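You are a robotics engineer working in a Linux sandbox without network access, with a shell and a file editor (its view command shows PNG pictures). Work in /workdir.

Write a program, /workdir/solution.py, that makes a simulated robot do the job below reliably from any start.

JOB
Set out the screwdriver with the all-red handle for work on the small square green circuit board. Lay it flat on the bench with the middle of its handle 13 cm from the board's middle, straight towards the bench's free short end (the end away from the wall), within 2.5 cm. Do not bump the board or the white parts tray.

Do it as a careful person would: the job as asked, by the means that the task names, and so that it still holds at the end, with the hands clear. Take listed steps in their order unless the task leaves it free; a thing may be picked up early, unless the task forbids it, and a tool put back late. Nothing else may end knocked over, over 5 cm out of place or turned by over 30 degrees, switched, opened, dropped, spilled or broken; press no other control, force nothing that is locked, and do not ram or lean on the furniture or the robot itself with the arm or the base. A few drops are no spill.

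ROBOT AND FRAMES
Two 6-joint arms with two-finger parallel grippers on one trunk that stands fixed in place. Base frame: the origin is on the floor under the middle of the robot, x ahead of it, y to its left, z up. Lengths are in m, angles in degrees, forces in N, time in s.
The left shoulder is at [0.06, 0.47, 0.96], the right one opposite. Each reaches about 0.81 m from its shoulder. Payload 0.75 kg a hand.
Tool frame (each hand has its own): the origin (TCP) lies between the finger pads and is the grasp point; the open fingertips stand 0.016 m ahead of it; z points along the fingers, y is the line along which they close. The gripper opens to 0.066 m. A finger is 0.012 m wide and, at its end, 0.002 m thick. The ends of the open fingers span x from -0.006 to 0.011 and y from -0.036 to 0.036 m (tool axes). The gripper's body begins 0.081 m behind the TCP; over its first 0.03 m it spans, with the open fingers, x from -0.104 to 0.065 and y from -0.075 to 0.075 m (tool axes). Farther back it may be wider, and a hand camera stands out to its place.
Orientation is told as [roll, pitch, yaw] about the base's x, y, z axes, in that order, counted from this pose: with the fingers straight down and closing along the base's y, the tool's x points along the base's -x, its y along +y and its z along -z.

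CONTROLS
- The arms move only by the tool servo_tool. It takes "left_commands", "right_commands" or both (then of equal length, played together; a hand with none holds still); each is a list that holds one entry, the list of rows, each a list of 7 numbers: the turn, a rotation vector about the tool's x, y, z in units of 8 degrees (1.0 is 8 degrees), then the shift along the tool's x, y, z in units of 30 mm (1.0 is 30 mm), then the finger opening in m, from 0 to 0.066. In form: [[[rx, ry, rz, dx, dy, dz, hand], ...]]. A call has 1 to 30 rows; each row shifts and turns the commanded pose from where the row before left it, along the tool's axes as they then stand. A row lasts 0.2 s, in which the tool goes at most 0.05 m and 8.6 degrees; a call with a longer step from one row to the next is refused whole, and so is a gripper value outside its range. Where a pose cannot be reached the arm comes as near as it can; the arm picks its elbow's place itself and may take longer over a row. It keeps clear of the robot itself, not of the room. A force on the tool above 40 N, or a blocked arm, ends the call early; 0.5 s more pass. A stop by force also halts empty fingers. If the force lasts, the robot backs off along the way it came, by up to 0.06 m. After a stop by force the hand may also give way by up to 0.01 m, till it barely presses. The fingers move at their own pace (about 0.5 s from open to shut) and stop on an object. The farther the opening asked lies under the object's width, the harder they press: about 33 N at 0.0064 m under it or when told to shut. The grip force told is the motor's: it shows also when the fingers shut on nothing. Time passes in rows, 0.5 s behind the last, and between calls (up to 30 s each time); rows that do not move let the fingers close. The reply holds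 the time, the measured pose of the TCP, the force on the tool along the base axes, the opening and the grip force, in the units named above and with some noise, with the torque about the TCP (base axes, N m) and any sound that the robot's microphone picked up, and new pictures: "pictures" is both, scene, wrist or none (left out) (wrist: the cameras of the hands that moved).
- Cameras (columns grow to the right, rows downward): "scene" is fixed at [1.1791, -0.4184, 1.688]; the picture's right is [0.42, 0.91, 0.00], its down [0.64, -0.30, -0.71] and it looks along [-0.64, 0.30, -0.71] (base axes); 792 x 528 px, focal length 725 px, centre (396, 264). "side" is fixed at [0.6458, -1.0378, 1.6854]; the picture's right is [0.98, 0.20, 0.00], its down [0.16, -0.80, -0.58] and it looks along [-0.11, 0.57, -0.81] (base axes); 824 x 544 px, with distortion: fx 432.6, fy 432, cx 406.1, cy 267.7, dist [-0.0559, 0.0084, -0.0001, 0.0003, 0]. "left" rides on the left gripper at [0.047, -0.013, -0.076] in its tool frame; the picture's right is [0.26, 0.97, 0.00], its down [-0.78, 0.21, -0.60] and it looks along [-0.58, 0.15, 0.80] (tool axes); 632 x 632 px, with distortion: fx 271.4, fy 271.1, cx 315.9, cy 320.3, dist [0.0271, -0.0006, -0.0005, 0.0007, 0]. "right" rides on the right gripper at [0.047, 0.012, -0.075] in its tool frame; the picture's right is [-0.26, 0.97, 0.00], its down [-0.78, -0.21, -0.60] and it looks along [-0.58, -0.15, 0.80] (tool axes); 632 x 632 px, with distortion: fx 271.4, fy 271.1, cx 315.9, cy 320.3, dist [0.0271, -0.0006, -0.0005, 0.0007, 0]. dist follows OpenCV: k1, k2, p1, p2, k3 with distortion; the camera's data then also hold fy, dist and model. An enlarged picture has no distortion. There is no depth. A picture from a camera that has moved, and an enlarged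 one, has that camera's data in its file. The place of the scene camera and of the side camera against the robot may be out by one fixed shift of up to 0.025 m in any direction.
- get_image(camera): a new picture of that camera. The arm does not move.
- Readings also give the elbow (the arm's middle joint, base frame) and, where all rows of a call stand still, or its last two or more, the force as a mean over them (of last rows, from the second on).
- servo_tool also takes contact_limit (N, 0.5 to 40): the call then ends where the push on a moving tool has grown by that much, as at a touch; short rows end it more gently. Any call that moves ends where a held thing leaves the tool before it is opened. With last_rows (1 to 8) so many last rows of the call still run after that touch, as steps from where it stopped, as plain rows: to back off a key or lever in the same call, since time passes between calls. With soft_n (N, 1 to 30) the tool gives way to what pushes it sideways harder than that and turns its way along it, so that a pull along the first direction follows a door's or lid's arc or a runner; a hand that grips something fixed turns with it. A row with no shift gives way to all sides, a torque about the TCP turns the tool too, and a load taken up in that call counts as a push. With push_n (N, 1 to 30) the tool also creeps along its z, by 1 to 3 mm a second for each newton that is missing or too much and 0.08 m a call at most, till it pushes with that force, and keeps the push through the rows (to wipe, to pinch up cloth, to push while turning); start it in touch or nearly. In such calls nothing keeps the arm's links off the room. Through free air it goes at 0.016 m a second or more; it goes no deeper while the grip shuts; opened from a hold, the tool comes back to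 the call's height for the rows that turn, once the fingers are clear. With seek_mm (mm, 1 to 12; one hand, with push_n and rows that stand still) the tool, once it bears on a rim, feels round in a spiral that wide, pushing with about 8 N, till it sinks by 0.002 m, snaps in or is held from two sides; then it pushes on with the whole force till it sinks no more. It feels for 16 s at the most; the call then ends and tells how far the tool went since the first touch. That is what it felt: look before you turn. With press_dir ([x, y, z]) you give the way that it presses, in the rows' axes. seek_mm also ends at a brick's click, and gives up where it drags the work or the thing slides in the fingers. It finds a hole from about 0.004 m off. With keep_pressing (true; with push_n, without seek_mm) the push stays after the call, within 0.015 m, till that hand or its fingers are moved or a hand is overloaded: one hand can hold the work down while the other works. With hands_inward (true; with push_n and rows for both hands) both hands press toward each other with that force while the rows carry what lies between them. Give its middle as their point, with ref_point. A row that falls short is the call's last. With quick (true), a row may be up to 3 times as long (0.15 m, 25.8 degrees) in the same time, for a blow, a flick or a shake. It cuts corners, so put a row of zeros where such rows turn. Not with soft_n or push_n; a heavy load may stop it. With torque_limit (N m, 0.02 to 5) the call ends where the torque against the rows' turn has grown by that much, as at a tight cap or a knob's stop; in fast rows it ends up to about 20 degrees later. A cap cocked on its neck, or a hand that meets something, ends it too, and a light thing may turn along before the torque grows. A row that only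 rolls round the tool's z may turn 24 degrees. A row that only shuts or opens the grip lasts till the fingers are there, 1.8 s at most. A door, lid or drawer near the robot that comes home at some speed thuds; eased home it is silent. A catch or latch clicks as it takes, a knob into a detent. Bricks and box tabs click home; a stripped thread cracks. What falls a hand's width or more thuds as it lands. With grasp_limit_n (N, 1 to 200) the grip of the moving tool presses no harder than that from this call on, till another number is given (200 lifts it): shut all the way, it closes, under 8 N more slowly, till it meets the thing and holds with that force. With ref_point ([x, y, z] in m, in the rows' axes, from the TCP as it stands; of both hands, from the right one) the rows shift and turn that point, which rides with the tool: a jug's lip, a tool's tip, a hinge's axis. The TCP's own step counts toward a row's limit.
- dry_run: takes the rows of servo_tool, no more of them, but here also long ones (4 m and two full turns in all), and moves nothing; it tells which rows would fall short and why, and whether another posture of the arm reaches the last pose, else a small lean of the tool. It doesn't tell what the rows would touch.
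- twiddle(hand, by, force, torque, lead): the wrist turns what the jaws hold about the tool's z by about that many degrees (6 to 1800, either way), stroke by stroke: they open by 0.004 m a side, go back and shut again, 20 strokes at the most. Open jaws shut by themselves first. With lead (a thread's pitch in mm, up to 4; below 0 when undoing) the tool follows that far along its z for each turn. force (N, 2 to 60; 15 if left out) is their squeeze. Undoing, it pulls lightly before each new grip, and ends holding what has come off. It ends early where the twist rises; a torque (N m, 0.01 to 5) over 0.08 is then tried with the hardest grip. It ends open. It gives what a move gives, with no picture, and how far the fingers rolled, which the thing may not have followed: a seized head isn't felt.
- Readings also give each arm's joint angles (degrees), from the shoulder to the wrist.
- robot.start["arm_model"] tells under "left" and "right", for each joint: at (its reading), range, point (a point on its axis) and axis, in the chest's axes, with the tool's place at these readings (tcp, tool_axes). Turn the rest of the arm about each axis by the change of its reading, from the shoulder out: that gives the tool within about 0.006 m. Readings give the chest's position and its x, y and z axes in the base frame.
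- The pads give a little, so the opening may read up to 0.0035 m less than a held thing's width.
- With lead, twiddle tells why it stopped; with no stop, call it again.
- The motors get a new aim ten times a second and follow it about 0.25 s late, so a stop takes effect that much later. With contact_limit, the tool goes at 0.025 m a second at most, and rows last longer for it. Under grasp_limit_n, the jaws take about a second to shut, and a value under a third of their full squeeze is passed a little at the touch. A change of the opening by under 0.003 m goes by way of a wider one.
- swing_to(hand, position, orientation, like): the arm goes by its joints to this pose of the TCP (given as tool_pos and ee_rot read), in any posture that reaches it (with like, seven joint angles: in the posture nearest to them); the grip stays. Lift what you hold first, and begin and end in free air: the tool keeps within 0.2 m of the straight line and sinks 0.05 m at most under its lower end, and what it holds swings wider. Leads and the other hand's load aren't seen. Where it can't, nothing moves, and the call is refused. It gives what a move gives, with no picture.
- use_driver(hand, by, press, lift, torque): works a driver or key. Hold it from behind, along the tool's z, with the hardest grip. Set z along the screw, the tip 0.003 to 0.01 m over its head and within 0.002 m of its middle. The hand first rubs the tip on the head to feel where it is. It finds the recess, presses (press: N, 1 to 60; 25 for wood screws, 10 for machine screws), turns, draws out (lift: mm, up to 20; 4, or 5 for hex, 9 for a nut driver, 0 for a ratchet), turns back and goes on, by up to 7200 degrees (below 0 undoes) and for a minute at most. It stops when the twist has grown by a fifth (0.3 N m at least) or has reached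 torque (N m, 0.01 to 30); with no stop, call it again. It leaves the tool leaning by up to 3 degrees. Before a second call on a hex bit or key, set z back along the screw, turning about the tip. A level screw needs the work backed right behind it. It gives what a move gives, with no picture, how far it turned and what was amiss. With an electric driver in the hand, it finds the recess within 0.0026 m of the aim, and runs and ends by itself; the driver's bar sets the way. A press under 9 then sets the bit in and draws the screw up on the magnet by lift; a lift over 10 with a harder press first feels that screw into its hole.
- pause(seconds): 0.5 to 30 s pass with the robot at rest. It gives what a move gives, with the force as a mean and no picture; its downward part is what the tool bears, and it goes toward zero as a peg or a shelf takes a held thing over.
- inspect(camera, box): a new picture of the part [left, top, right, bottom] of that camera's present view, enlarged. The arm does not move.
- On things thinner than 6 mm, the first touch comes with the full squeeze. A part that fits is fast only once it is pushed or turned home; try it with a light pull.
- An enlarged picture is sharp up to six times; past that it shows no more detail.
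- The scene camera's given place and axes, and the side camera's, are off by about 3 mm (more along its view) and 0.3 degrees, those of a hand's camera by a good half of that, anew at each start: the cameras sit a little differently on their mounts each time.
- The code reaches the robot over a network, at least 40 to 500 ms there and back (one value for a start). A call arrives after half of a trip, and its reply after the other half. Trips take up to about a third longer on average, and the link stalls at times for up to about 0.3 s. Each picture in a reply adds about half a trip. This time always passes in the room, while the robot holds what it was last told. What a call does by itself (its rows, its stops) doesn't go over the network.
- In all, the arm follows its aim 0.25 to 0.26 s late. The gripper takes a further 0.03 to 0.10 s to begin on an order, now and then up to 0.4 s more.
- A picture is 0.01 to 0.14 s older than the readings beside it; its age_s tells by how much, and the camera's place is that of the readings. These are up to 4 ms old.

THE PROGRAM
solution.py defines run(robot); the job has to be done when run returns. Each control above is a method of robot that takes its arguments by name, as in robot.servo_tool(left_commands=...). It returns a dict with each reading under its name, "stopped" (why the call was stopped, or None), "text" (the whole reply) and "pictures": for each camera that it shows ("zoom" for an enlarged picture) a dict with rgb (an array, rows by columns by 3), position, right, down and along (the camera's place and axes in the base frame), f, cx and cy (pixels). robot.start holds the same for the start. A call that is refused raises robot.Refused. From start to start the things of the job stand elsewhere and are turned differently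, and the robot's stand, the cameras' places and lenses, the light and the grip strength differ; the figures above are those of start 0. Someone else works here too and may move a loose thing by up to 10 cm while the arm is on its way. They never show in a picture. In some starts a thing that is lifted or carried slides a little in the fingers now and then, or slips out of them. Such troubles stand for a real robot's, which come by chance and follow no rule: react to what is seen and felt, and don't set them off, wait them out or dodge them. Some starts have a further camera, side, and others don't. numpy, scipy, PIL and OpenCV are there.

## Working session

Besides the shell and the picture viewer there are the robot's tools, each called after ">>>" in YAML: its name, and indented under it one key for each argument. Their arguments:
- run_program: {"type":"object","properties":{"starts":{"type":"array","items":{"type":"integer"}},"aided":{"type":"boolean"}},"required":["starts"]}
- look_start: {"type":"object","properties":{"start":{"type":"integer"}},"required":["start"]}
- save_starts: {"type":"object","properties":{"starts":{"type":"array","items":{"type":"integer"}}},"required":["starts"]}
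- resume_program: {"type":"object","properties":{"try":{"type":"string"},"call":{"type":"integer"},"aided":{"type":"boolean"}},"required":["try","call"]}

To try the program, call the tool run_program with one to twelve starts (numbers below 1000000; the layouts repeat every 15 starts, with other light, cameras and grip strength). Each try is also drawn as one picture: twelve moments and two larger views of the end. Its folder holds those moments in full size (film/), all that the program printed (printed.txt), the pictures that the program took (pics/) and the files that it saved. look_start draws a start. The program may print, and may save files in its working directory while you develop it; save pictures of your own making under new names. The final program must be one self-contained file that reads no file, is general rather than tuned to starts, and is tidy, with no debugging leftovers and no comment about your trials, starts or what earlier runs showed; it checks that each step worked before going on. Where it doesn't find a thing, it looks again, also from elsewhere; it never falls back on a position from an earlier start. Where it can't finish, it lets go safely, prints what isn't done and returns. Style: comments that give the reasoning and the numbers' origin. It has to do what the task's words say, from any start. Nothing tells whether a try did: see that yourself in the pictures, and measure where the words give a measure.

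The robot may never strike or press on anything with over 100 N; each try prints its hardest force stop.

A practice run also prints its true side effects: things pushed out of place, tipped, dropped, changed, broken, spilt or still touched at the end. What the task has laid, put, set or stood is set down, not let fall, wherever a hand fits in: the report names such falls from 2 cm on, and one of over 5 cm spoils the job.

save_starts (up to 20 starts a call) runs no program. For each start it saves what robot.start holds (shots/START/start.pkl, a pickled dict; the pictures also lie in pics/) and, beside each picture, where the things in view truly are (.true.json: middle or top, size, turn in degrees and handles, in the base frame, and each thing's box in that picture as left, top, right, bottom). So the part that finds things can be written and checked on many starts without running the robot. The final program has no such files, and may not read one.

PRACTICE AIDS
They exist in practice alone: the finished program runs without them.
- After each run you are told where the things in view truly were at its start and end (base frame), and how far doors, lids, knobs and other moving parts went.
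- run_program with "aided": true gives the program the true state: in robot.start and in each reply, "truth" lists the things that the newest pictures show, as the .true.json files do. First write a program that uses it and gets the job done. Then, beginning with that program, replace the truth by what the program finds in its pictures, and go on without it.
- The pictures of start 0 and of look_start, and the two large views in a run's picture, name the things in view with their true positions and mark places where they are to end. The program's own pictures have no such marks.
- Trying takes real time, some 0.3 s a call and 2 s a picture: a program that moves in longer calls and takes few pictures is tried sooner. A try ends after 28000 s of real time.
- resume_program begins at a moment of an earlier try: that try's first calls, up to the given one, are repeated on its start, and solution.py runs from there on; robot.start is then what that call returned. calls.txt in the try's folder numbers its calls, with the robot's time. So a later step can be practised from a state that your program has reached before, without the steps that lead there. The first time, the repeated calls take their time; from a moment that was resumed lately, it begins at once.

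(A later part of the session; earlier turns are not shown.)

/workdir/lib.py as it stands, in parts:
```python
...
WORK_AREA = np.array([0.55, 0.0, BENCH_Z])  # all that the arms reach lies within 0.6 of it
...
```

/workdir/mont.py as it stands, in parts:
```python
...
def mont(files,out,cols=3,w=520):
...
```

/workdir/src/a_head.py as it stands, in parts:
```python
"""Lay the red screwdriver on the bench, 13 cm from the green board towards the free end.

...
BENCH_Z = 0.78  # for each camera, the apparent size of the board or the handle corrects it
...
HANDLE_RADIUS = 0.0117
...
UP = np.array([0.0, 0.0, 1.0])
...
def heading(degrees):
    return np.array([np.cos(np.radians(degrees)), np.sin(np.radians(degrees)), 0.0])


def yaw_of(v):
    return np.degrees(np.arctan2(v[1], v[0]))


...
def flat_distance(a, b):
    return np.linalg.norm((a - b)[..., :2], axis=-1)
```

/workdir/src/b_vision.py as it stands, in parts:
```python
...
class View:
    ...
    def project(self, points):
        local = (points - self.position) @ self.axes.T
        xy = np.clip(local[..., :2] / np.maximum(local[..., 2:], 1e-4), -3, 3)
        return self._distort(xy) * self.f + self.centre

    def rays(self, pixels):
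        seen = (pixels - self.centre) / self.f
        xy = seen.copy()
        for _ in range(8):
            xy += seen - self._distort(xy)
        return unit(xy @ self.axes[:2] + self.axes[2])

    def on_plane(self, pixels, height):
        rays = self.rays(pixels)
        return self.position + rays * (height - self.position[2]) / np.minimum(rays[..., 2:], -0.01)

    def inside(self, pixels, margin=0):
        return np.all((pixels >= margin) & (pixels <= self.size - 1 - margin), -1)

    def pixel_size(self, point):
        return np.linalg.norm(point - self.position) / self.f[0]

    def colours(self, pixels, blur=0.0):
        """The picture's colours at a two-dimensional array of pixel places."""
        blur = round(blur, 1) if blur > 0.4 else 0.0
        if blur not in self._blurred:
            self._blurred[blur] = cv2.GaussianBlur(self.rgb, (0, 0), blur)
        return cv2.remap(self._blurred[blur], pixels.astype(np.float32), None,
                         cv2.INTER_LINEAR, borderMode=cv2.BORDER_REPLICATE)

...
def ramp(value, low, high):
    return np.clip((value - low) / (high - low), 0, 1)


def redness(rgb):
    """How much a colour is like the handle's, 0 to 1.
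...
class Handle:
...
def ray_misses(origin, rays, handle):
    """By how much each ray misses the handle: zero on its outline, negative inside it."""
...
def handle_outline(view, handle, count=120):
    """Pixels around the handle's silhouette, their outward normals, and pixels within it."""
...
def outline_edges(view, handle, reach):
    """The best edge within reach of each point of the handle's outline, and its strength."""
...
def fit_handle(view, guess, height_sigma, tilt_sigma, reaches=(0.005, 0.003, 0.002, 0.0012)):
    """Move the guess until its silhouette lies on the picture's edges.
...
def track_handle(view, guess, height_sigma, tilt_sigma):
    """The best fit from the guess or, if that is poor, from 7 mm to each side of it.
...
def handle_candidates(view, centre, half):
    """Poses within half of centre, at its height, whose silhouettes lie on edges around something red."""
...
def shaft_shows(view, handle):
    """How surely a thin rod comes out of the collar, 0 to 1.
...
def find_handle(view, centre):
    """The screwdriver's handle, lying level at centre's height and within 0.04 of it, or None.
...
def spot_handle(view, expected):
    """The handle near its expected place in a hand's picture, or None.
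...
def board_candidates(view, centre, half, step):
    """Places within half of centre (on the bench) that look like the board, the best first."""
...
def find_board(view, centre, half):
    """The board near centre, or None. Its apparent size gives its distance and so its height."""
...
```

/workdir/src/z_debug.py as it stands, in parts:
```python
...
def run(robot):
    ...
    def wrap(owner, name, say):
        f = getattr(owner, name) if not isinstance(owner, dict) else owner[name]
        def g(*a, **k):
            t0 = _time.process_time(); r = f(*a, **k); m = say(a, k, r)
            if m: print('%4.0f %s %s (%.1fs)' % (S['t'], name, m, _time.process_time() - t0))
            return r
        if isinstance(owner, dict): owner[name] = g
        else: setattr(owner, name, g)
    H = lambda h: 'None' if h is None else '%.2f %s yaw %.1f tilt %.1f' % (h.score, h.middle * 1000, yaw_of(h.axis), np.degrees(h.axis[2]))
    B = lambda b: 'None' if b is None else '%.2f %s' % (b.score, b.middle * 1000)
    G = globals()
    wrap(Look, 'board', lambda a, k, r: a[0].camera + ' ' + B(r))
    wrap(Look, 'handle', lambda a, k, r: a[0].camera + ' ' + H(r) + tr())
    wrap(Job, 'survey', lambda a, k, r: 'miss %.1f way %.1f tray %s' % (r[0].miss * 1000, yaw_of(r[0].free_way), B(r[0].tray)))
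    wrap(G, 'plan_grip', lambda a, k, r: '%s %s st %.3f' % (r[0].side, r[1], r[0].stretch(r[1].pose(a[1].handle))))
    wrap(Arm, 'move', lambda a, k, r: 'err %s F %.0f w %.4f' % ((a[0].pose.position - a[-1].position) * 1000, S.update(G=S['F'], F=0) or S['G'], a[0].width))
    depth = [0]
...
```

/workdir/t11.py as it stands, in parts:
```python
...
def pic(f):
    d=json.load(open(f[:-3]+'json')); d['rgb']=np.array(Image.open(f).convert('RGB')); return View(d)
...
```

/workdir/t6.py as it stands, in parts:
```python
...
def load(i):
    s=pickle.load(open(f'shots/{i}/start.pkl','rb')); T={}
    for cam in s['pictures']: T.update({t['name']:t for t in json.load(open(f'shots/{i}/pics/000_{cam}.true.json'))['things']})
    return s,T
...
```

View /workdir/runs/018_start56789/film.png

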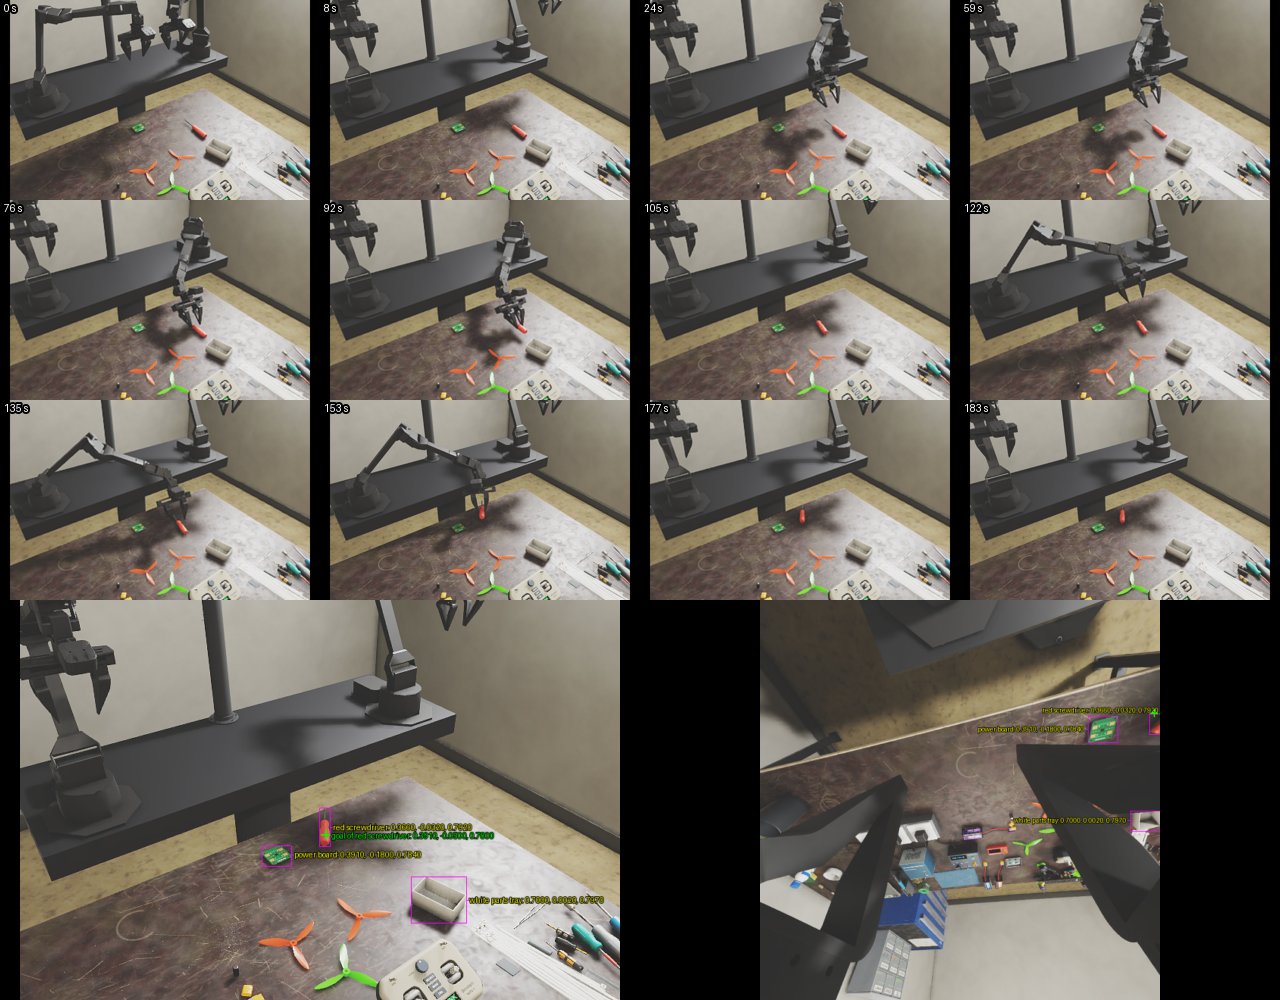

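```bash
cd /workdir; for s in 12345 34567 78912; do echo $s; ls runs/018_start$s/pics | grep png | tr '\n' ' '; echo; done; cat t11.py | head -50; cat mont.py; cat runs/018_start12345/pics/004_scene.json
```

```text
12345
000_left.png 000_right.png 000_scene.png 000_side.png 004_scene.png 005_zoom.png 006_zoom.png 008_zoom.png 009_zoom.png 010_zoom.png 012_zoom.png 013_zoom.png 014_zoom.png 016_side.png 017_zoom.png 018_zoom.png 021_side.png 022_zoom.png 023_left.png 028_left.png 030_left.png 033_left.png 038_left.png 039_side.png 040_zoom.png 043_left.png 044_side.png 045_zoom.png 061_scene.png 062_zoom.png 063_zoom.png 
34567
000_left.png 000_right.png 000_scene.png 000_side.png 004_scene.png 005_zoom.png 006_zoom.png 011_scene.png 012_zoom.png 013_zoom.png 014_zoom.png 015_zoom.png 016_side.png 017_zoom.png 018_zoom.png 019_zoom.png 020_zoom.png 021_left.png 025_left.png 027_left.png 030_left.png 036_left.png 037_scene.png 038_zoom.png 041_left.png 042_scene.png 043_zoom.png 058_scene.png 059_zoom.png 060_zoom.png 
78912
000_left.png 000_right.png 000_scene.png 000_side.png 004_scene.png 005_zoom.png 006_zoom.png 011_scene.png 012_zoom.png 013_zoom.png 014_zoom.png 015_zoom.png 016_side.png 017_zoom.png 018_left.png 021_left.png 023_left.png 026_left.png 031_left.png 032_scene.png 033_zoom.png 034_zoom.png 035_zoom.png 036_zoom.png 037_side.png 038_zoom.png 041_left.png 042_scene.png 043_zoom.png 058_scene.png 059_zoom.png 060_zoom.png 
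from lib import *
import json,glob,re,sys
from PIL import Image
np.set_printoptions(suppress=True,precision=1,linewidth=200)
def pic(f):
    d=json.load(open(f[:-3]+'json')); d['rgb']=np.array(Image.open(f).convert('RGB')); return View(d)
def seq(run):
    fs=sorted(f for f in glob.glob(run+'/pics/*.png') if re.search(r'_(left|right)\.png',f) and '/000_' not in f)
    ls=[l for l in open(run+'/log.txt') if l.startswith('     hand f')]
    return fs,ls
def H(l):
    m=re.search(r'\[(.*?)\] yaw (\S+) tilt (\S+)',l); a=heading(float(m[2])); a[2]=np.radians(float(m[3]))
    return Handle(np.array(m[1].split(),float)/1000,unit(a))
if __name__=='__main__':
  for run in sys.argv[1:]:
    fs,ls=seq(run); print(run,len(fs),len(ls)); h=None; n=0
    for f,l in zip(fs,ls):
        if 'find' in l: h=H(l); n=0; continue
        n+=1
        if n>3: continue
        h=track_handle(pic(f),h,.006,4)
        print(f[-13:],'%.2f'%h.score,h.middle*1000,'%.1f'%yaw_of(h.axis),'| was',l[13:45],l[l.index('true'):-1])
import sys,cv2,numpy as np
def mont(files,out,cols=3,w=520):
    ims=[]
    for f in files:
        im=cv2.imread(f) if isinstance(f,str) else f
        im=cv2.resize(im,(w,int(im.shape[0]*w/im.shape[1])),interpolation=cv2.INTER_AREA)
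        if isinstance(f,str): cv2.putText(im,'/'.join(f.split('/')[1::2]),(5,15),0,.5,(0,255,255),1)
        ims.append(im)
    rows=[]
    for k in range(0,len(ims),cols):
        b=ims[k:k+cols]; H=max(i.shape[0] for i in b)
        b=[np.pad(i,((0,H-i.shape[0]),(0,0),(0,0))) for i in b]
        while len(b)<cols:b.append(b[0]*0)
        rows.append(np.hstack(b))
    cv2.imwrite(out,np.vstack(rows))
if __name__=='__main__': mont(sys.argv[4:],sys.argv[1],int(sys.argv[2]),int(sys.argv[3]))
{"position": [1.099, -0.9785, 1.4457], "right": [0.7983, 0.6023, 0.0], "down": [0.2655, -0.3518, -0.8976], "along": [-0.5406, 0.7165, -0.4408], "f": 725.3, "cx": 396.0, "cy": 264.0, "age_s": 0.117}
```

```bash
cd /workdir; R=runs/018_start; python mont.py m.png 3 500 ${R}12345/pics/004_scene.png ${R}12345/pics/006_zoom.png ${R}12345/pics/063_zoom.png ${R}56789/pics/006_zoom.png ${R}56789/pics/012_left.png ${R}56789/pics/023_left.png; cat > t13.py <<'E'
from t11 import *
R='runs/018_start'
P=lambda h:'None' if h is None else '%.2f %s yaw %.1f'%(h.score,h.middle*1000,yaw_of(h.axis))
for s,files,true in ((12345,('004_scene','005_zoom','006_zoom'),(.6155,.08)),(56789,('004_scene','005_zoom','006_zoom'),(.5655,.018))):
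    v,zb,zh=(pic(f'{R}{s}/pics/{f}.png') for f in files)
    g=board_candidates(v,WORK_AREA,.6,.002)[0]; b=find_board(zb,g.middle,.06); print(s,'board',b.middle*1000,b.score,'true handle',true)
    c=zh.on_plane(zh.size[None]/2,b.middle[2]+HANDLE_RADIUS)[0]; print('centre',c*1000)
    for guess in handle_candidates(zh,c,.04):
        for way in (1,-1):
            f=fit_handle(zh,replace(guess,axis=way*guess.axis),.001,.3); print('  ',P(guess),'->',P(f),shaft_shows(zh,f))
    h=find_handle(zh,c)
    if s==56789:
        e=replace(h,middle=np.r_[h.middle[:2],BENCH_Z+HANDLE_RADIUS])
        print('spot',P(spot_handle(pic(f'{R}{s}/pics/012_left.png'),e)), 'exp',P(e))
        print('spot2',P(spot_handle(pic(f'{R}{s}/pics/023_left.png'),e)))
E
python t13.py
```

```text
12345 board [ 413.4 -207.6  788.1] 0.9475678000388559 true handle (0.6155, 0.08)
centre [633.2  97.  799.8]
   0.80 [633.2  99.  799.8] yaw 0.0 -> 0.42 [634.6  96.1 800. ] yaw 2.3 1.0
   0.80 [633.2  99.  799.8] yaw 0.0 -> 0.52 [635.8  94.  799.8] yaw -170.7 0.0
   0.46 [599.2  91.  799.8] yaw -176.0 -> 0.42 [600.7  93.1 799.9] yaw -174.8 0.24196911
   0.46 [599.2  91.  799.8] yaw -176.0 -> 0.28 [607.2  85.8 799.8] yaw -3.0 0.58024037
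   0.43 [665.2  99.  799.8] yaw -176.0 -> 0.21 [669.6  93.7 799.8] yaw -178.2 0.0
   0.43 [665.2  99.  799.8] yaw -176.0 -> 0.38 [666.1  99.  799.9] yaw 5.2 0.94547284
   0.39 [595.2 123.  799.8] yaw 8.0 -> 0.34 [593.4 119.7 800. ] yaw 6.6 0.0
   0.39 [595.2 123.  799.8] yaw 8.0 -> 0.00 [592.3 126.3 799.9] yaw -167.3 0.0
56789 board [ 396.9 -189.8  780.1] 0.9528446099004358 true handle (0.5655, 0.018)
centre [573.3   7.8 791.8]
   1.00 [573.3   7.8 791.8] yaw 0.0 -> 0.81 [575.2   9.2 792.3] yaw 0.5 1.0
   1.00 [573.3   7.8 791.8] yaw 0.0 -> 0.62 [576.2   9.4 792.1] yaw -177.9 0.0
   0.65 [605.3   9.8 791.8] yaw -176.0 -> 0.50 [605.8   9.6 792. ] yaw -179.5 0.02244091
   0.65 [605.3   9.8 791.8] yaw -176.0 -> 0.40 [604.6   8.4 791.8] yaw 4.9 1.0
   0.51 [541.3   9.8 791.8] yaw 8.0 -> 0.43 [547.8   7.  791.8] yaw 5.3 0.0
   0.51 [541.3   9.8 791.8] yaw 8.0 -> 0.43 [536.7   8.6 791.8] yaw -175.6 0.82250535
spot None exp 0.81 [575.2   9.2 791.7] yaw 0.5
spot2 0.87 [559.5   0.9 792.1] yaw -1.4
```

View /workdir/m.png

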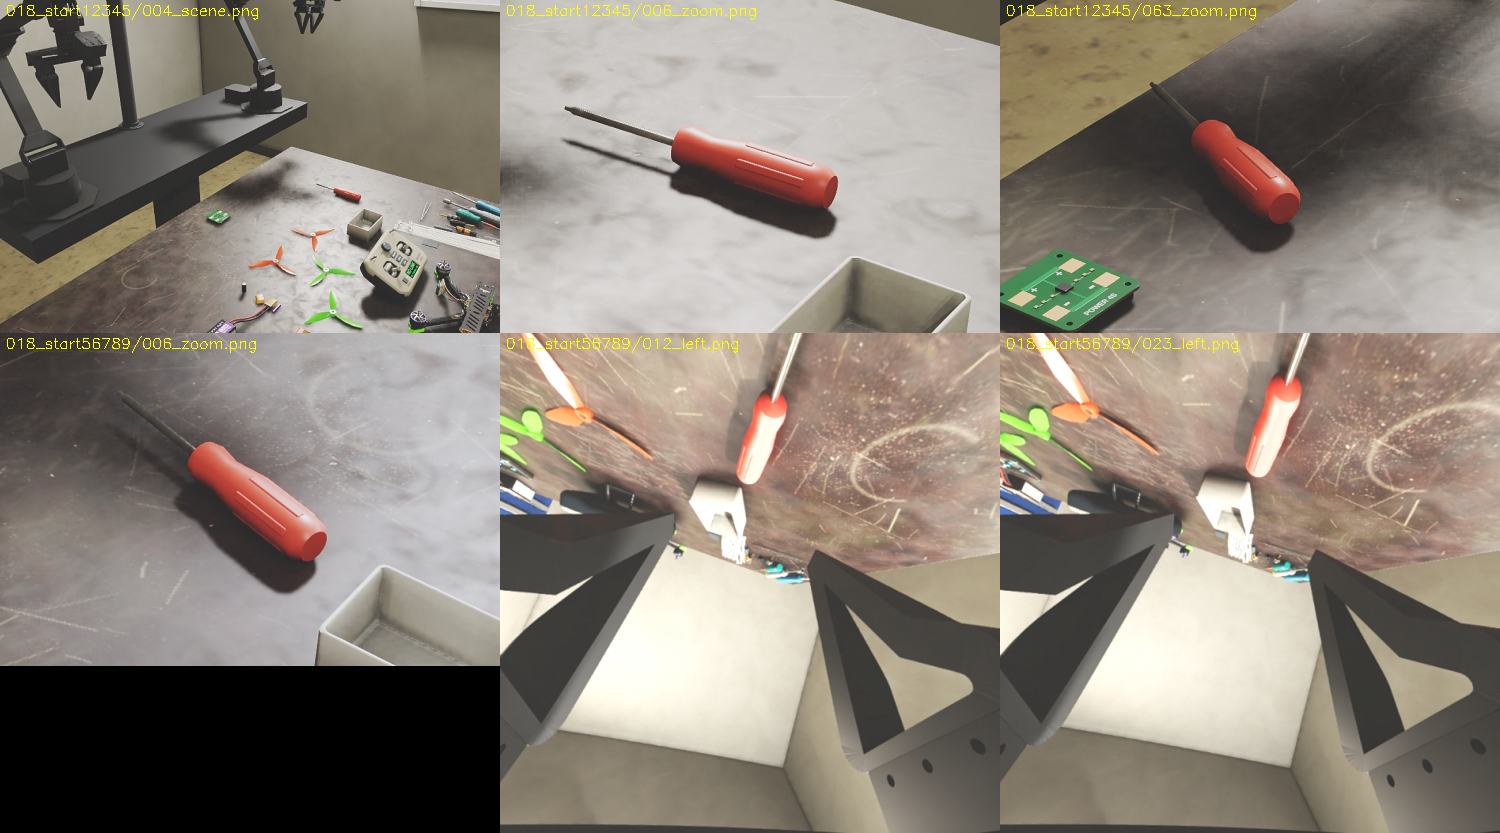

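```bash
cd /workdir; cat > t14.py <<'E'
from t11 import *
from mont import mont
def parts(view,handle,tolerance):
    within = handle_outline(view, handle)[2]
    edges, strength = outline_edges(view, handle, 0.002)
    miss = np.abs(ray_misses(view.position, view.rays(edges), handle))
    outlined = ramp(miss, tolerance + 0.001, tolerance) * ramp(strength, 2, 6)
    rgb = view.colours(within[None])[0]
    r, g, b = rgb.T
    fitting = (r > g - 12) & (g - b < 0.3 * (r - g) + 14) & (r > 0.3 * np.percentile(r, 90))
    return outlined,edges,fitting,within,redness(rgb).mean()
def draw(view,h):
    noise=max(0.0003, 0.4 * view.pixel_size(h.middle))
    o,e,f,w,red=parts(view,h,2.5*noise)
    print('outlined %.2f fitting %.2f red %.2f'%(o.mean(),f.mean(),red))
    p=handle_outline(view,h)[0]; lo=np.maximum(p.min(0)-30,0).astype(int); hi=(p.max(0)+30).astype(int)
    im=np.uint8(view.rgb[lo[1]:hi[1],lo[0]:hi[0],::-1]); k=700/max(im.shape[:2]); im=cv2.resize(im,None,fx=k,fy=k)
    T=lambda q:tuple(np.int32((q-lo+.5)*k))
    for q in p: cv2.circle(im,T(q),1,(255,255,0),-1)
    for q,g in zip(e,o): cv2.circle(im,T(q),2,(0,255,0) if g>.5 else (255,0,255),-1)
    for q in w[~f]: cv2.circle(im,T(q),1,(255,0,0),-1)
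    out=np.zeros((700,700,3),np.uint8); out[:im.shape[0],:im.shape[1]]=im[:700,:700]; return out
if __name__=='__main__':
    R='runs/018_start'
    z=pic(R+'12345/pics/006_zoom.png'); c=np.array([.6332,.097,.7998])
    g=handle_candidates(z,c,.04)[0]; a=draw(z,fit_handle(z,g,.001,.3))
    v=pic(R+'56789/pics/012_left.png'); e=Handle(np.array([.5752,.0092,.7917]),heading(.5))
    gs=[guess for by in (0, -0.012, 0.012) for guess in handle_candidates(v, e.middle + by * UP, 0.06)]
    P=lambda h:'None' if h is None else '%.2f %s yaw %.1f'%(h.score,h.middle*1000,yaw_of(h.axis))
    fits=[]
    for g in sorted(gs,key=lambda g:-g.score):
        h=track_handle(v,replace(g,axis=np.copysign(1,g.axis@e.axis)*g.axis),.012,4); print(P(g),'->',P(h)); fits.append(h)
    b=draw(v,max(fits,key=lambda h:h.score))
    mont([a,b],'m.png',2,700)
E
python t14.py
```

```text
outlined 0.43 fitting 0.96 red 0.93
1.00 [561.2  -2.8 791.7] yaw 0.0 -> 0.58 [558.8   0.4 792.2] yaw -1.4
1.00 [575.2  -0.8 779.7] yaw 0.0 -> 0.59 [559.8   0.4 791.3] yaw -1.3
0.93 [551.2   1.2 803.7] yaw -176.0 -> 0.58 [558.6   0.4 792.4] yaw -1.4
0.73 [593.2   1.2 791.7] yaw -176.0 -> 0.29 [575.9   0.5 793. ] yaw -0.5
0.73 [607.2   1.2 779.7] yaw -176.0 -> 0.32 [579.5   0.  788.3] yaw -1.2
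0.68 [529.2   3.2 791.7] yaw -8.0 -> 0.47 [512.1   8.2 808.2] yaw -11.4
0.66 [541.2   3.2 779.7] yaw -8.0 -> 0.38 [534.1   4.9 787.7] yaw -9.8
0.66 [583.2   1.2 803.7] yaw -176.0 -> 0.28 [568.2   2.5 807.5] yaw 2.2
0.63 [519.2  -0.8 803.7] yaw 8.0 -> 0.21 [508.5  -3.  811.2] yaw 5.4
outlined 0.96 fitting 0.61 red 0.43
```

View /workdir/m.png

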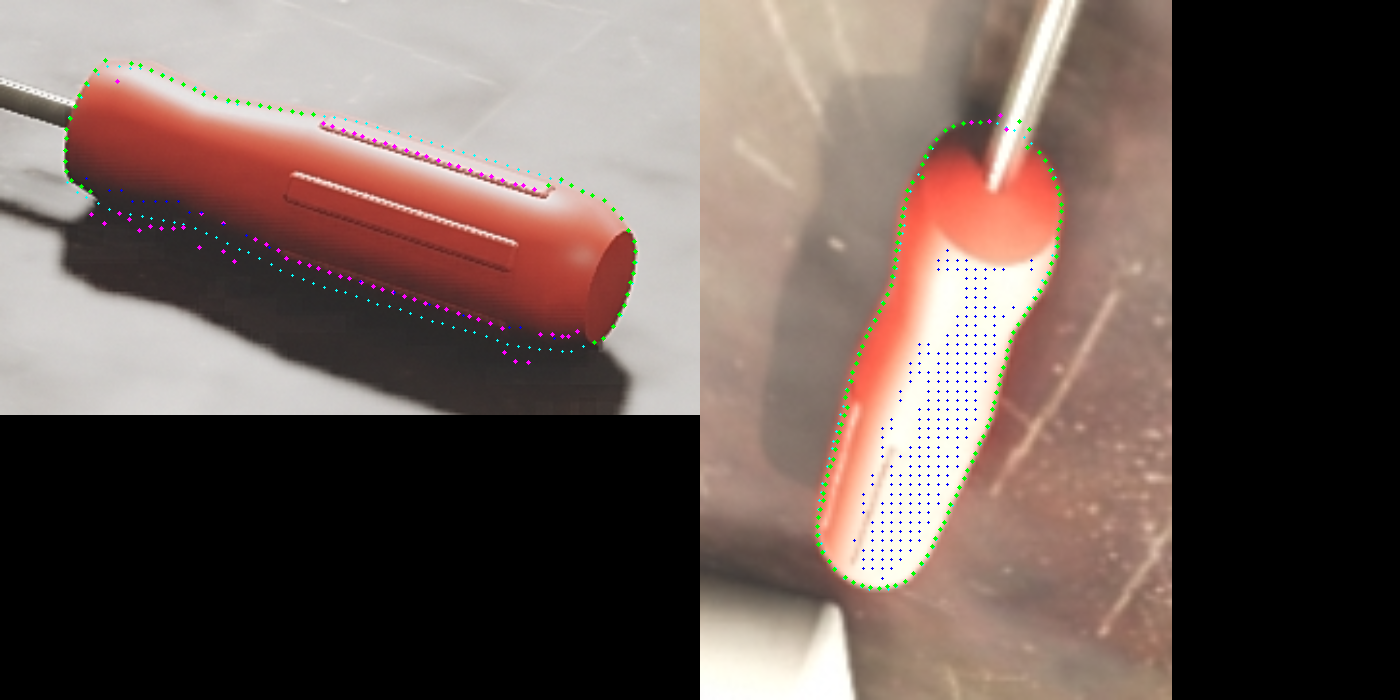

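```bash
cd /workdir; ls -d runs/*/ | sed 's/_start.*//' | sort | uniq -c | tr '\n' ' '; ls runs/*/pics/*zoom.png | wc -l; cat > t15.py <<'E'
# features of every handle fit in every enlargement of earlier runs
from t14 import *
import pickle,os
from multiprocessing import Pool
cv2.setNumThreads(1)
def band(view,h,mm):
    p,n,_=handle_outline(view,h); return redness(view.colours((p+n*mm/1000/view.pixel_size(h.middle))[None])[0])
def one(run):
    out=[]; z=None; fixed=False; hs={}
    for f in sorted(glob.glob(run+'/pics/*.png')):
        if '/000_' in f: continue
        kind=f.rsplit('_',1)[1][:-4]
        if kind!='zoom': cam=kind; first=True; continue
        v=pic(f)
        if first and cam not in hs:
            c=v.on_plane(v.size[None]/2,.785)[0]; c[2]=.78
            b=find_board(v,c,.06)
            if b: hs[cam]=b.middle[2]; first=False; continue
        first=False
        if cam not in hs: continue
        c=v.on_plane(v.size[None]/2,hs[cam]+HANDLE_RADIUS)[0]
        for g in handle_candidates(v,c,.04)[:1]:
            r=[]
            for way in (1,-1):
                h=fit_handle(v,replace(g,axis=way*g.axis),.001,.3)
                o,e,ft,w,red=parts(v,h,2.5*max(0.0003, 0.4 * v.pixel_size(h.middle)))
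                r.append(dict(h=(h.middle,h.axis),score=h.score,shaft=float(shaft_shows(v,h)),out=o.mean(),fit=ft.mean(),red=red,ins=band(v,h,-4),outs=band(v,h,3)))
            out.append((f,cam,c,g.score,r))
    return out
if __name__=='__main__':
    runs=[r for r in sorted(glob.glob('runs/*_start*')) if int(r[5:8])>=int(sys.argv[1])]
    with Pool(2) as p: res=sum(p.map(one,runs,1),[])
    pickle.dump(res,open(sys.argv[2],'wb')); print(len(res))
E
OMP_NUM_THREADS=1 OPENBLAS_NUM_THREADS=1 timeout 570 python t15.py 4 feat.pkl
```

```text
      1 runs/002      12 runs/003       2 runs/006       3 runs/007       3 runs/008       6 runs/009      12 runs/010       2 runs/011       1 runs/012       4 runs/013       8 runs/014       4 runs/015      10 runs/016      12 runs/017      12 runs/018 1256
459
```

>>> save_starts:
  starts: [1000,1001,1002,1003,1004,1005,1006,1007,1008,1009,1010,1011,1012,1013,1014,1015,1016,1017,1018,1019]

```text
shots/1000: start.pkl, pics/000_scene.true.json, pics/000_right.true.json, pics/000_left.true.json, pics/000_side.true.json
shots/1001: start.pkl, pics/000_scene.true.json, pics/000_right.true.json, pics/000_left.true.json, pics/000_side.true.json
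shots/1002: start.pkl, pics/000_scene.true.json, pics/000_right.true.json, pics/000_left.true.json, pics/000_side.true.json
shots/1003: start.pkl, pics/000_scene.true.json, pics/000_right.true.json, pics/000_left.true.json, pics/000_side.true.json
shots/1004: start.pkl, pics/000_scene.true.json, pics/000_right.true.json, pics/000_left.true.json, pics/000_side.true.json
shots/1005: start.pkl, pics/000_scene.true.json, pics/000_right.true.json, pics/000_left.true.json, pics/000_side.true.json
shots/1006: start.pkl, pics/000_scene.true.json, pics/000_right.true.json, pics/000_left.true.json, pics/000_side.true.json
shots/1007: start.pkl, pics/000_scene.true.json, pics/000_right.true.json, pics/000_left.true.json, pics/000_side.true.json
shots/1008: start.pkl, pics/000_scene.true.json, pics/000_right.true.json, pics/000_left.true.json, pics/000_side.true.json
shots/1009: start.pkl, pics/000_scene.true.json, pics/000_right.true.json, pics/000_left.true.json, pics/000_side.true.json
shots/1010: start.pkl, pics/000_scene.true.json, pics/000_right.true.json, pics/000_left.true.json, pics/000_side.true.json
shots/1011: start.pkl, pics/000_scene.true.json, pics/000_right.true.json, pics/000_left.true.json, pics/000_side.true.json
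shots/1012: start.pkl, pics/000_scene.true.json, pics/000_right.true.json, pics/000_left.true.json, pics/000_side.true.json
shots/1013: start.pkl, pics/000_scene.true.json, pics/000_right.true.json, pics/000_left.true.json, pics/000_side.true.json
shots/1014: start.pkl, pics/000_scene.true.json, pics/000_right.true.json, pics/000_left.true.json, pics/000_side.true.json
shots/1015: start.pkl, pics/000_scene.true.json, pics/000_right.true.json, pics/000_left.true.json, pics/000_side.true.json
shots/1016: start.pkl, pics/000_scene.true.json, pics/000_right.true.json, pics/000_left.true.json, pics/000_side.true.json
shots/1017: start.pkl, pics/000_scene.true.json, pics/000_right.true.json, pics/000_left.true.json, pics/000_side.true.json
shots/1018: start.pkl, pics/000_scene.true.json, pics/000_right.true.json, pics/000_left.true.json, pics/000_side.true.json
shots/1019: start.pkl, pics/000_scene.true.json, pics/000_right.true.json, pics/000_left.true.json, pics/000_side.true.json
```

```bash
cd /workdir; ls shots/*/pics/000_side.png | wc -l; ls -d shots/* | wc -l; cat > t16.py <<'E'
import pickle,numpy as np,sys,cv2
import matplotlib; matplotlib.use('Agg'); import matplotlib.pyplot as plt
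res=pickle.load(open('feat.pkl','rb'))
rows=[]
for f,cam,c,gs,r in res:
    b=max(r,key=lambda x:x['score']+.35*x['shaft'])
    rows.append((b['score']+.35*b['shaft'],f,cam,b['score'],b['shaft'],b['out'],b['fit'],b['red'],b['ins'].mean(),b['outs'].mean(),(b['ins']*(1-b['outs'])).mean()))
rows.sort()
print(len(rows), np.histogram([r[0] for r in rows],np.arange(0,1.5,.1))[0])
for r in rows:
    if .55<r[0]<1.0: print('%.2f %s %s sc %.2f shaft %.2f out %.2f fit %.2f red %.2f ins %.2f outs %.2f col %.2f'%(r[0],r[1][5:-9].replace('/pics',''),*r[2:]))
E
python t16.py 2>&1 | tail -70 || true
```

```text
80
80
Traceback (most recent call last):
  File "/workdir/t16.py", line 2, in <module>
    import matplotlib; matplotlib.use('Agg'); import matplotlib.pyplot as plt
    ^^^^^^^^^^^^^^^^^
ModuleNotFoundError: No module named 'matplotlib'
```

```bash
cd /workdir; sed -i '/matplotlib/d' t16.py; python t16.py 2>&1 | tail -60
```

```text
0.62 008_start20/033 side sc 0.62 shaft 0.00 out 0.68 fit 0.91 red 0.90 ins 0.88 outs 0.22 col 0.67
0.62 008_start20/013 side sc 0.62 shaft 0.00 out 0.68 fit 0.91 red 0.90 ins 0.87 outs 0.22 col 0.67
0.62 010_start105/246 left sc 0.62 shaft 0.00 out 0.62 fit 1.00 red 1.00 ins 1.00 outs 0.46 col 0.54
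0.63 008_start20/110 side sc 0.63 shaft 0.00 out 0.69 fit 0.91 red 0.90 ins 0.88 outs 0.22 col 0.68
0.63 008_start20/023 side sc 0.63 shaft 0.00 out 0.69 fit 0.91 red 0.90 ins 0.88 outs 0.22 col 0.67
0.63 008_start20/052 side sc 0.63 shaft 0.00 out 0.69 fit 0.91 red 0.90 ins 0.88 outs 0.22 col 0.67
0.63 010_start105/158 left sc 0.54 shaft 0.26 out 0.54 fit 1.00 red 1.00 ins 1.00 outs 0.52 col 0.48
0.63 010_start110/310 right sc 0.28 shaft 1.00 out 0.53 fit 1.00 red 0.11 ins 0.26 outs 0.06 col 0.25
0.63 008_start20/101 side sc 0.63 shaft 0.00 out 0.69 fit 0.91 red 0.90 ins 0.87 outs 0.22 col 0.67
0.63 008_start20/072 side sc 0.63 shaft 0.00 out 0.69 fit 0.91 red 0.90 ins 0.87 outs 0.22 col 0.67
0.63 008_start20/092 side sc 0.63 shaft 0.00 out 0.69 fit 0.91 red 0.90 ins 0.89 outs 0.22 col 0.69
0.63 008_start20/062 side sc 0.63 shaft 0.00 out 0.69 fit 0.91 red 0.90 ins 0.88 outs 0.22 col 0.67
0.63 010_start105/160 left sc 0.55 shaft 0.25 out 0.55 fit 1.00 red 1.00 ins 1.00 outs 0.54 col 0.46
0.64 010_start110/126 right sc 0.64 shaft 0.00 out 0.64 fit 1.00 red 1.00 ins 1.00 outs 0.31 col 0.68
0.65 010_start110/076 right sc 0.65 shaft 0.00 out 0.65 fit 1.00 red 1.00 ins 1.00 outs 0.27 col 0.73
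0.65 010_start110/198 right sc 0.65 shaft 0.00 out 0.65 fit 1.00 red 0.99 ins 1.00 outs 0.31 col 0.68
0.66 010_start110/202 right sc 0.66 shaft 0.00 out 0.66 fit 1.00 red 1.00 ins 1.00 outs 0.30 col 0.70
0.66 010_start110/073 right sc 0.66 shaft 0.00 out 0.66 fit 1.00 red 0.97 ins 0.97 outs 0.35 col 0.63
0.66 010_start110/167 right sc 0.66 shaft 0.00 out 0.66 fit 1.00 red 1.00 ins 1.00 outs 0.27 col 0.73
0.67 010_start110/130 right sc 0.67 shaft 0.00 out 0.67 fit 1.00 red 1.00 ins 1.00 outs 0.29 col 0.71
0.67 010_start110/195 right sc 0.67 shaft 0.00 out 0.67 fit 1.00 red 1.00 ins 1.00 outs 0.36 col 0.64
0.67 014_start142/037 right sc 0.67 shaft 0.00 out 0.75 fit 0.90 red 0.87 ins 0.75 outs 0.08 col 0.70
0.68 010_start110/059 right sc 0.68 shaft 0.00 out 0.68 fit 1.00 red 0.26 ins 0.33 outs 0.13 col 0.20
0.69 010_start105/275 left sc 0.38 shaft 0.89 out 0.38 fit 0.99 red 0.43 ins 0.44 outs 0.26 col 0.19
0.71 010_start105/232 left sc 0.38 shaft 0.96 out 0.38 fit 0.99 red 0.40 ins 0.41 outs 0.25 col 0.16
0.72 010_start109/007 scene sc 0.37 shaft 1.00 out 0.45 fit 0.82 red 0.77 ins 0.61 outs 0.08 col 0.58
0.73 010_start105/121 left sc 0.38 shaft 1.00 out 0.38 fit 0.99 red 0.41 ins 0.42 outs 0.26 col 0.16
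0.75 014_start133/035 right sc 0.75 shaft 0.00 out 0.80 fit 0.94 red 0.92 ins 0.85 outs 0.13 col 0.72
0.76 010_start110/309 right sc 0.41 shaft 1.00 out 0.48 fit 0.84 red 0.17 ins 0.33 outs 0.08 col 0.32
0.77 018_start12345/006 scene sc 0.42 shaft 1.00 out 0.43 fit 0.96 red 0.93 ins 0.86 outs 0.05 col 0.82
0.78 018_start67891/046 scene sc 0.50 shaft 0.78 out 0.51 fit 0.98 red 0.55 ins 0.51 outs 0.38 col 0.16
0.78 010_start110/036 side sc 0.43 shaft 1.00 out 0.52 fit 0.82 red 0.84 ins 0.73 outs 0.12 col 0.66
0.78 010_start110/255 side sc 0.43 shaft 1.00 out 0.53 fit 0.82 red 0.84 ins 0.73 outs 0.11 col 0.66
0.78 010_start110/022 side sc 0.43 shaft 1.00 out 0.53 fit 0.82 red 0.85 ins 0.73 outs 0.11 col 0.65
0.79 010_start110/266 side sc 0.44 shaft 1.00 out 0.53 fit 0.82 red 0.84 ins 0.73 outs 0.11 col 0.65
0.79 010_start105/135 left sc 0.56 shaft 0.67 out 0.56 fit 1.00 red 1.00 ins 1.00 outs 0.49 col 0.51
0.82 010_start105/248 left sc 0.47 shaft 1.00 out 0.47 fit 1.00 red 1.00 ins 0.99 outs 0.43 col 0.56
0.83 015_start153/012 side sc 0.48 shaft 1.00 out 0.98 fit 1.00 red 0.10 ins 0.08 outs 0.06 col 0.08
0.84 014_start142/030 left sc 0.49 shaft 1.00 out 0.49 fit 1.00 red 1.00 ins 1.00 outs 0.22 col 0.78
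0.84 010_start111/052 side sc 0.49 shaft 1.00 out 0.58 fit 0.85 red 0.57 ins 0.59 outs 0.01 col 0.59
0.84 010_start105/159 left sc 0.62 shaft 0.63 out 0.62 fit 1.00 red 1.00 ins 1.00 outs 0.50 col 0.50
0.86 010_start105/134 left sc 0.64 shaft 0.64 out 0.64 fit 1.00 red 1.00 ins 1.00 outs 0.49 col 0.51
0.87 017_start301/006 scene sc 0.52 shaft 1.00 out 0.53 fit 0.98 red 0.94 ins 0.95 outs 0.17 col 0.79
0.88 010_start105/245 left sc 0.65 shaft 0.65 out 0.65 fit 1.00 red 1.00 ins 1.00 outs 0.49 col 0.51
0.92 014_start142/051 left sc 0.57 shaft 1.00 out 0.57 fit 1.00 red 1.00 ins 1.00 outs 0.48 col 0.52
0.92 010_start109/008 scene sc 0.57 shaft 1.00 out 0.57 fit 0.99 red 0.98 ins 1.00 outs 0.04 col 0.95
0.92 010_start110/328 right sc 0.66 shaft 0.75 out 0.66 fit 1.00 red 1.00 ins 1.00 outs 0.34 col 0.66
0.92 009_start20/025 side sc 0.57 shaft 1.00 out 0.99 fit 0.58 red 0.51 ins 0.58 outs 0.03 col 0.55
0.95 010_start110/267 side sc 0.60 shaft 1.00 out 0.61 fit 0.99 red 0.97 ins 0.97 outs 0.03 col 0.94
0.95 010_start110/256 side sc 0.60 shaft 1.00 out 0.61 fit 0.99 red 0.97 ins 0.97 outs 0.03 col 0.94
0.95 010_start105/161 left sc 0.60 shaft 1.00 out 0.60 fit 1.00 red 1.00 ins 0.99 outs 0.47 col 0.52
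0.95 010_start105/138 left sc 0.60 shaft 1.00 out 0.60 fit 1.00 red 1.00 ins 0.99 outs 0.44 col 0.56
0.95 010_start110/038 side sc 0.60 shaft 1.00 out 0.61 fit 0.99 red 0.97 ins 0.97 outs 0.03 col 0.94
0.96 010_start110/024 side sc 0.61 shaft 1.00 out 0.61 fit 0.99 red 0.97 ins 0.97 outs 0.04 col 0.93
0.96 010_start109/047 scene sc 0.61 shaft 1.00 out 0.69 fit 0.88 red 0.89 ins 0.79 outs 0.03 col 0.76
0.96 010_start110/298 right sc 0.61 shaft 1.00 out 0.61 fit 1.00 red 0.98 ins 0.99 outs 0.31 col 0.68
0.99 010_start100/048 scene sc 0.64 shaft 1.00 out 0.69 fit 0.93 red 0.90 ins 0.85 outs 0.00 col 0.85
0.99 010_start107/006 scene sc 0.64 shaft 1.00 out 0.64 fit 1.00 red 0.92 ins 0.93 outs 0.02 col 0.91
0.99 017_start301/052 scene sc 0.82 shaft 0.49 out 0.84 fit 0.99 red 0.95 ins 0.93 outs 0.04 col 0.90
1.00 010_start100/006 scene sc 0.65 shaft 1.00 out 0.65 fit 0.99 red 0.96 ins 0.98 outs 0.01 col 0.97
```

```bash
cd /workdir; cat > t17.py <<'E'
from t14 import *
import pickle
res={r[0]:r for r in pickle.load(open('feat.pkl','rb'))}
ims=[]
for k in sys.argv[1:]:
    a,b=k.split('/'); f=f'runs/{a}/pics/{b}_zoom.png'; x=max(res[f][4],key=lambda x:x['score']+.35*x['shaft'])
    v=pic(f); im=np.uint8(v.rgb[...,::-1]).copy()
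    for q in handle_outline(v,Handle(*x['h']))[0]: cv2.circle(im,tuple(np.int32(q)),2,(255,255,0),-1)
    cv2.putText(im,k,(5,25),0,.9,(0,255,255),2); ims.append(im)
mont(ims,'m.png',4,380)
E
python t17.py 010_start109/007 010_start110/036 015_start153/012 010_start111/052 009_start20/025 008_start20/033 018_start67891/046 010_start105/248 014_start142/030 014_start142/051 010_start105/161 010_start110/328
```

```text
(no output)
```

View /workdir/m.png

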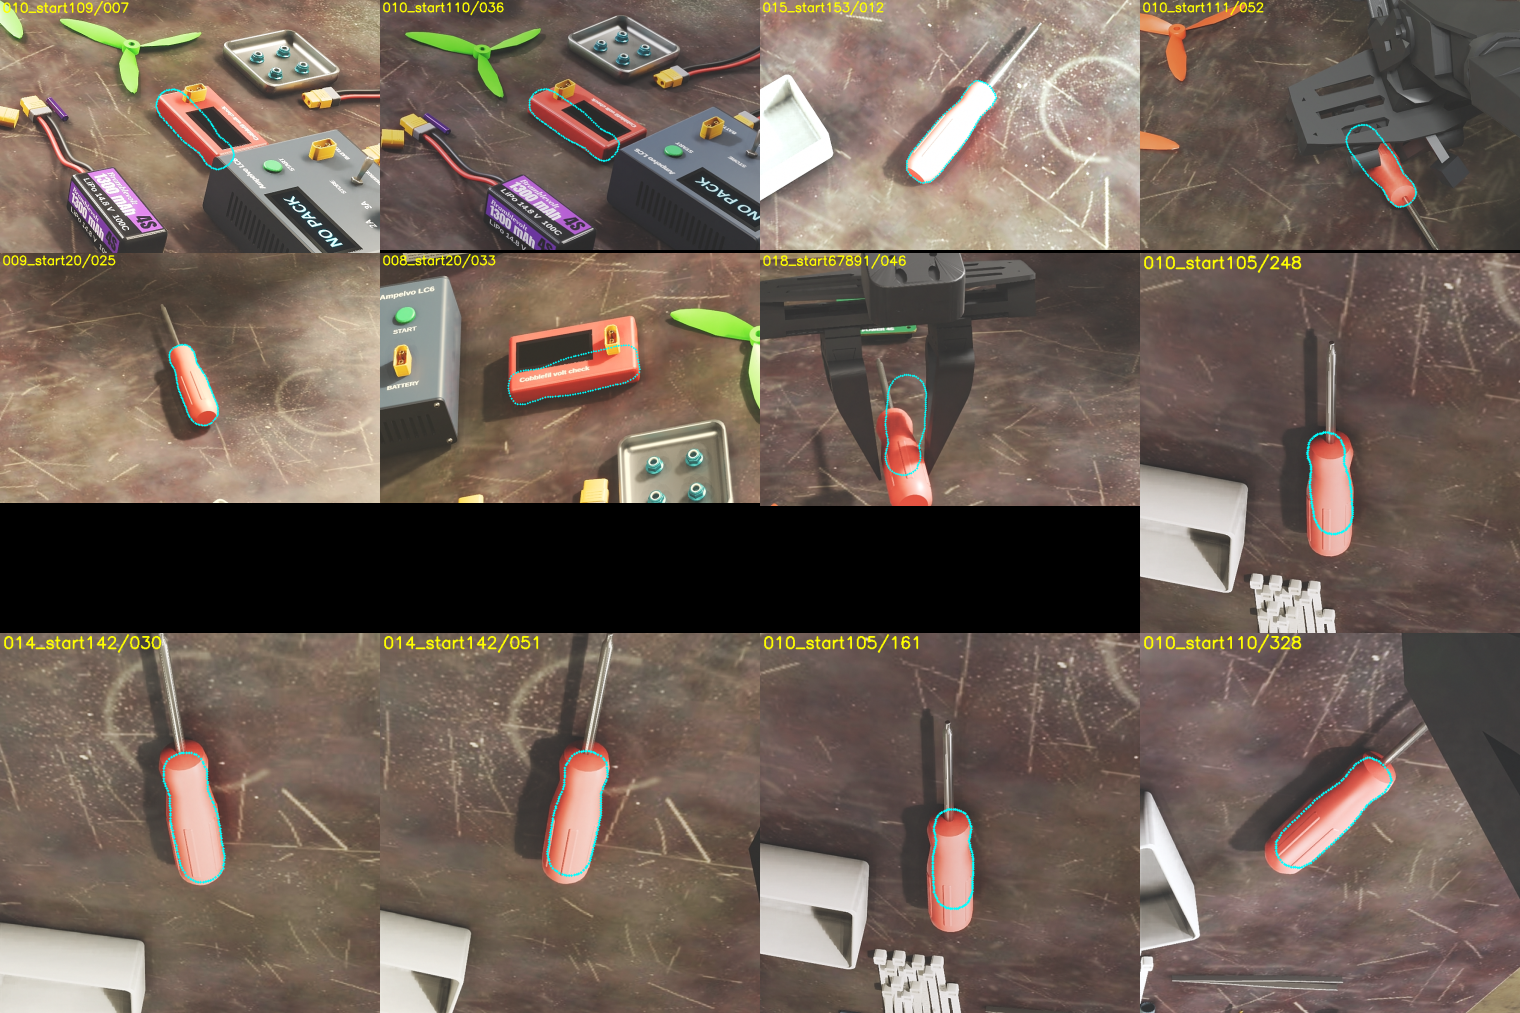

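```bash
cd /workdir; cat > t18.py <<'E'
from t14 import *
import pickle
from multiprocessing import Pool
cv2.setNumThreads(1)
def feats(v,h):
    p,n,w=handle_outline(v,h)
    if len(w)==0: return 0,0,0
    px=p[:,None]+n[:,None]*np.linspace(.004,.025,8)[:,None]/v.pixel_size(h.middle)
    red=redness(v.colours(px))*v.inside(px)
    return redness(v.colours(w[None])).mean(), red.mean(), (red>.9).mean()
def shots(d):
    out=[]
    for cam in ('scene','side'):
        v=pic(f'{d}/pics/000_{cam}.png'); T=json.load(open(f'{d}/pics/000_{cam}.true.json')); T=T if isinstance(T,list) else T.get('things')
        t=[t for t in T if t['name']=='red screwdriver']
        true=np.array(t[0]['centre'])-.0295*heading(t[0]['yaw']) if t else np.zeros(3)
        gs=[]
        for x,y in product((-.15,.15),(-.45,-.15,.15,.45)):
            c=np.array([.55+x,y,.78+HANDLE_RADIUS])
            if v.inside(v.project(c),-.3/v.pixel_size(c)): gs+=handle_candidates(v,c,.154)
        gs=sorted(gs,key=lambda g:-g.score)[:7]
        k=min(range(len(gs)),key=lambda k:flat_distance(gs[k].middle,true)) if gs else None
        for i,g in enumerate(gs):
            dist=flat_distance(g.middle,true)
            lab='true' if (i==k and dist<.05) else 'part' if dist<.1 else 'false'
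            h=max((fit_handle(v,replace(g,axis=w*g.axis),.001,.3) for w in (1,-1)),key=lambda h:h.score)
            out.append((d,cam,lab,i,h.middle,h.score,*feats(v,h)))
    return out
if __name__=='__main__':
    res=pickle.load(open('feat.pkl','rb')); rows=[]
    for f,cam,c,gs,r in res:
        if cam not in('scene','side'): continue
        b=max(r,key=lambda x:x['score']+.35*x['shaft']); h=Handle(*b['h'])
        rows.append((f[5:-9].replace('/pics',''),cam,h.middle,b['score'],b['shaft'],b['out'],*feats(pic(f),h)))
    pickle.dump(rows,open('f2.pkl','wb'))
    with Pool(2) as p: pickle.dump(sum(p.map(shots,sorted(glob.glob('shots/*')),1),[]),open('f3.pkl','wb'))
E
OMP_NUM_THREADS=1 OPENBLAS_NUM_THREADS=1 timeout 575 python t18.py; python - <<'E'
import pickle,numpy as np
np.set_printoptions(precision=2,suppress=True,linewidth=200)
rows=pickle.load(open('/workdir/f2.pkl','rb'))
Q=[0,2,10,50,90,98,100]
good=[r for r in rows if r[3]+.35*r[4]>.8]; bad=[r for r in rows if r[3]+.35*r[4]<=.8]
print('zoom good',len(good)); print(np.percentile([r[3:] for r in good],Q,axis=0).T)
seen=set()
for r in sorted(bad,key=lambda r:-r[6]):
    if r[6]>.45 and (r[0].split('/')[0],r[1],tuple(np.round(r[2][:2],1))) not in seen:
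        seen.add((r[0].split('/')[0],r[1],tuple(np.round(r[2][:2],1)))); print(r[0],r[1],r[2][:2],np.array(r[3:]))
rows=pickle.load(open('/workdir/f3.pkl','rb'))
for lab in('true','part','false'):
    a=np.array([r[5:] for r in rows if r[2]==lab and (lab=='true' or r[6]>.6)]); print(lab,len(a)); print(np.percentile(a,Q,axis=0).T)
print(np.bincount([r[3] for r in rows if r[2]=='true']))
E
```

```text
zoom good 233
[[0.48 0.59 0.81 0.97 1.   1.   1.  ]
 [0.49 0.87 1.   1.   1.   1.   1.  ]
 [0.53 0.61 0.82 0.98 1.   1.   1.  ]
 [0.1  0.23 0.58 0.93 1.   1.   1.  ]
 [0.   0.   0.01 0.03 0.06 0.1  0.2 ]
 [0.   0.   0.   0.   0.   0.   0.04]]
018_start12345/006 scene [0.63 0.1 ] [0.42 1.   0.43 0.93 0.02 0.  ]
008_start20/033 side [ 0.79 -0.52] [0.62 0.   0.68 0.9  0.17 0.12]
010_start110/022 side [ 0.79 -0.53] [0.43 1.   0.53 0.85 0.1  0.08]
010_start109/007 scene [ 0.78 -0.48] [0.37 1.   0.45 0.77 0.12 0.1 ]
018_start67891/046 scene [ 0.5  -0.16] [0.5  0.78 0.51 0.55 0.09 0.07]Traceback (most recent call last):
  File "<stdin>", line 11, in <module>
FileNotFoundError: [Errno 2] No such file or directory: '/workdir/f3.pkl'
```

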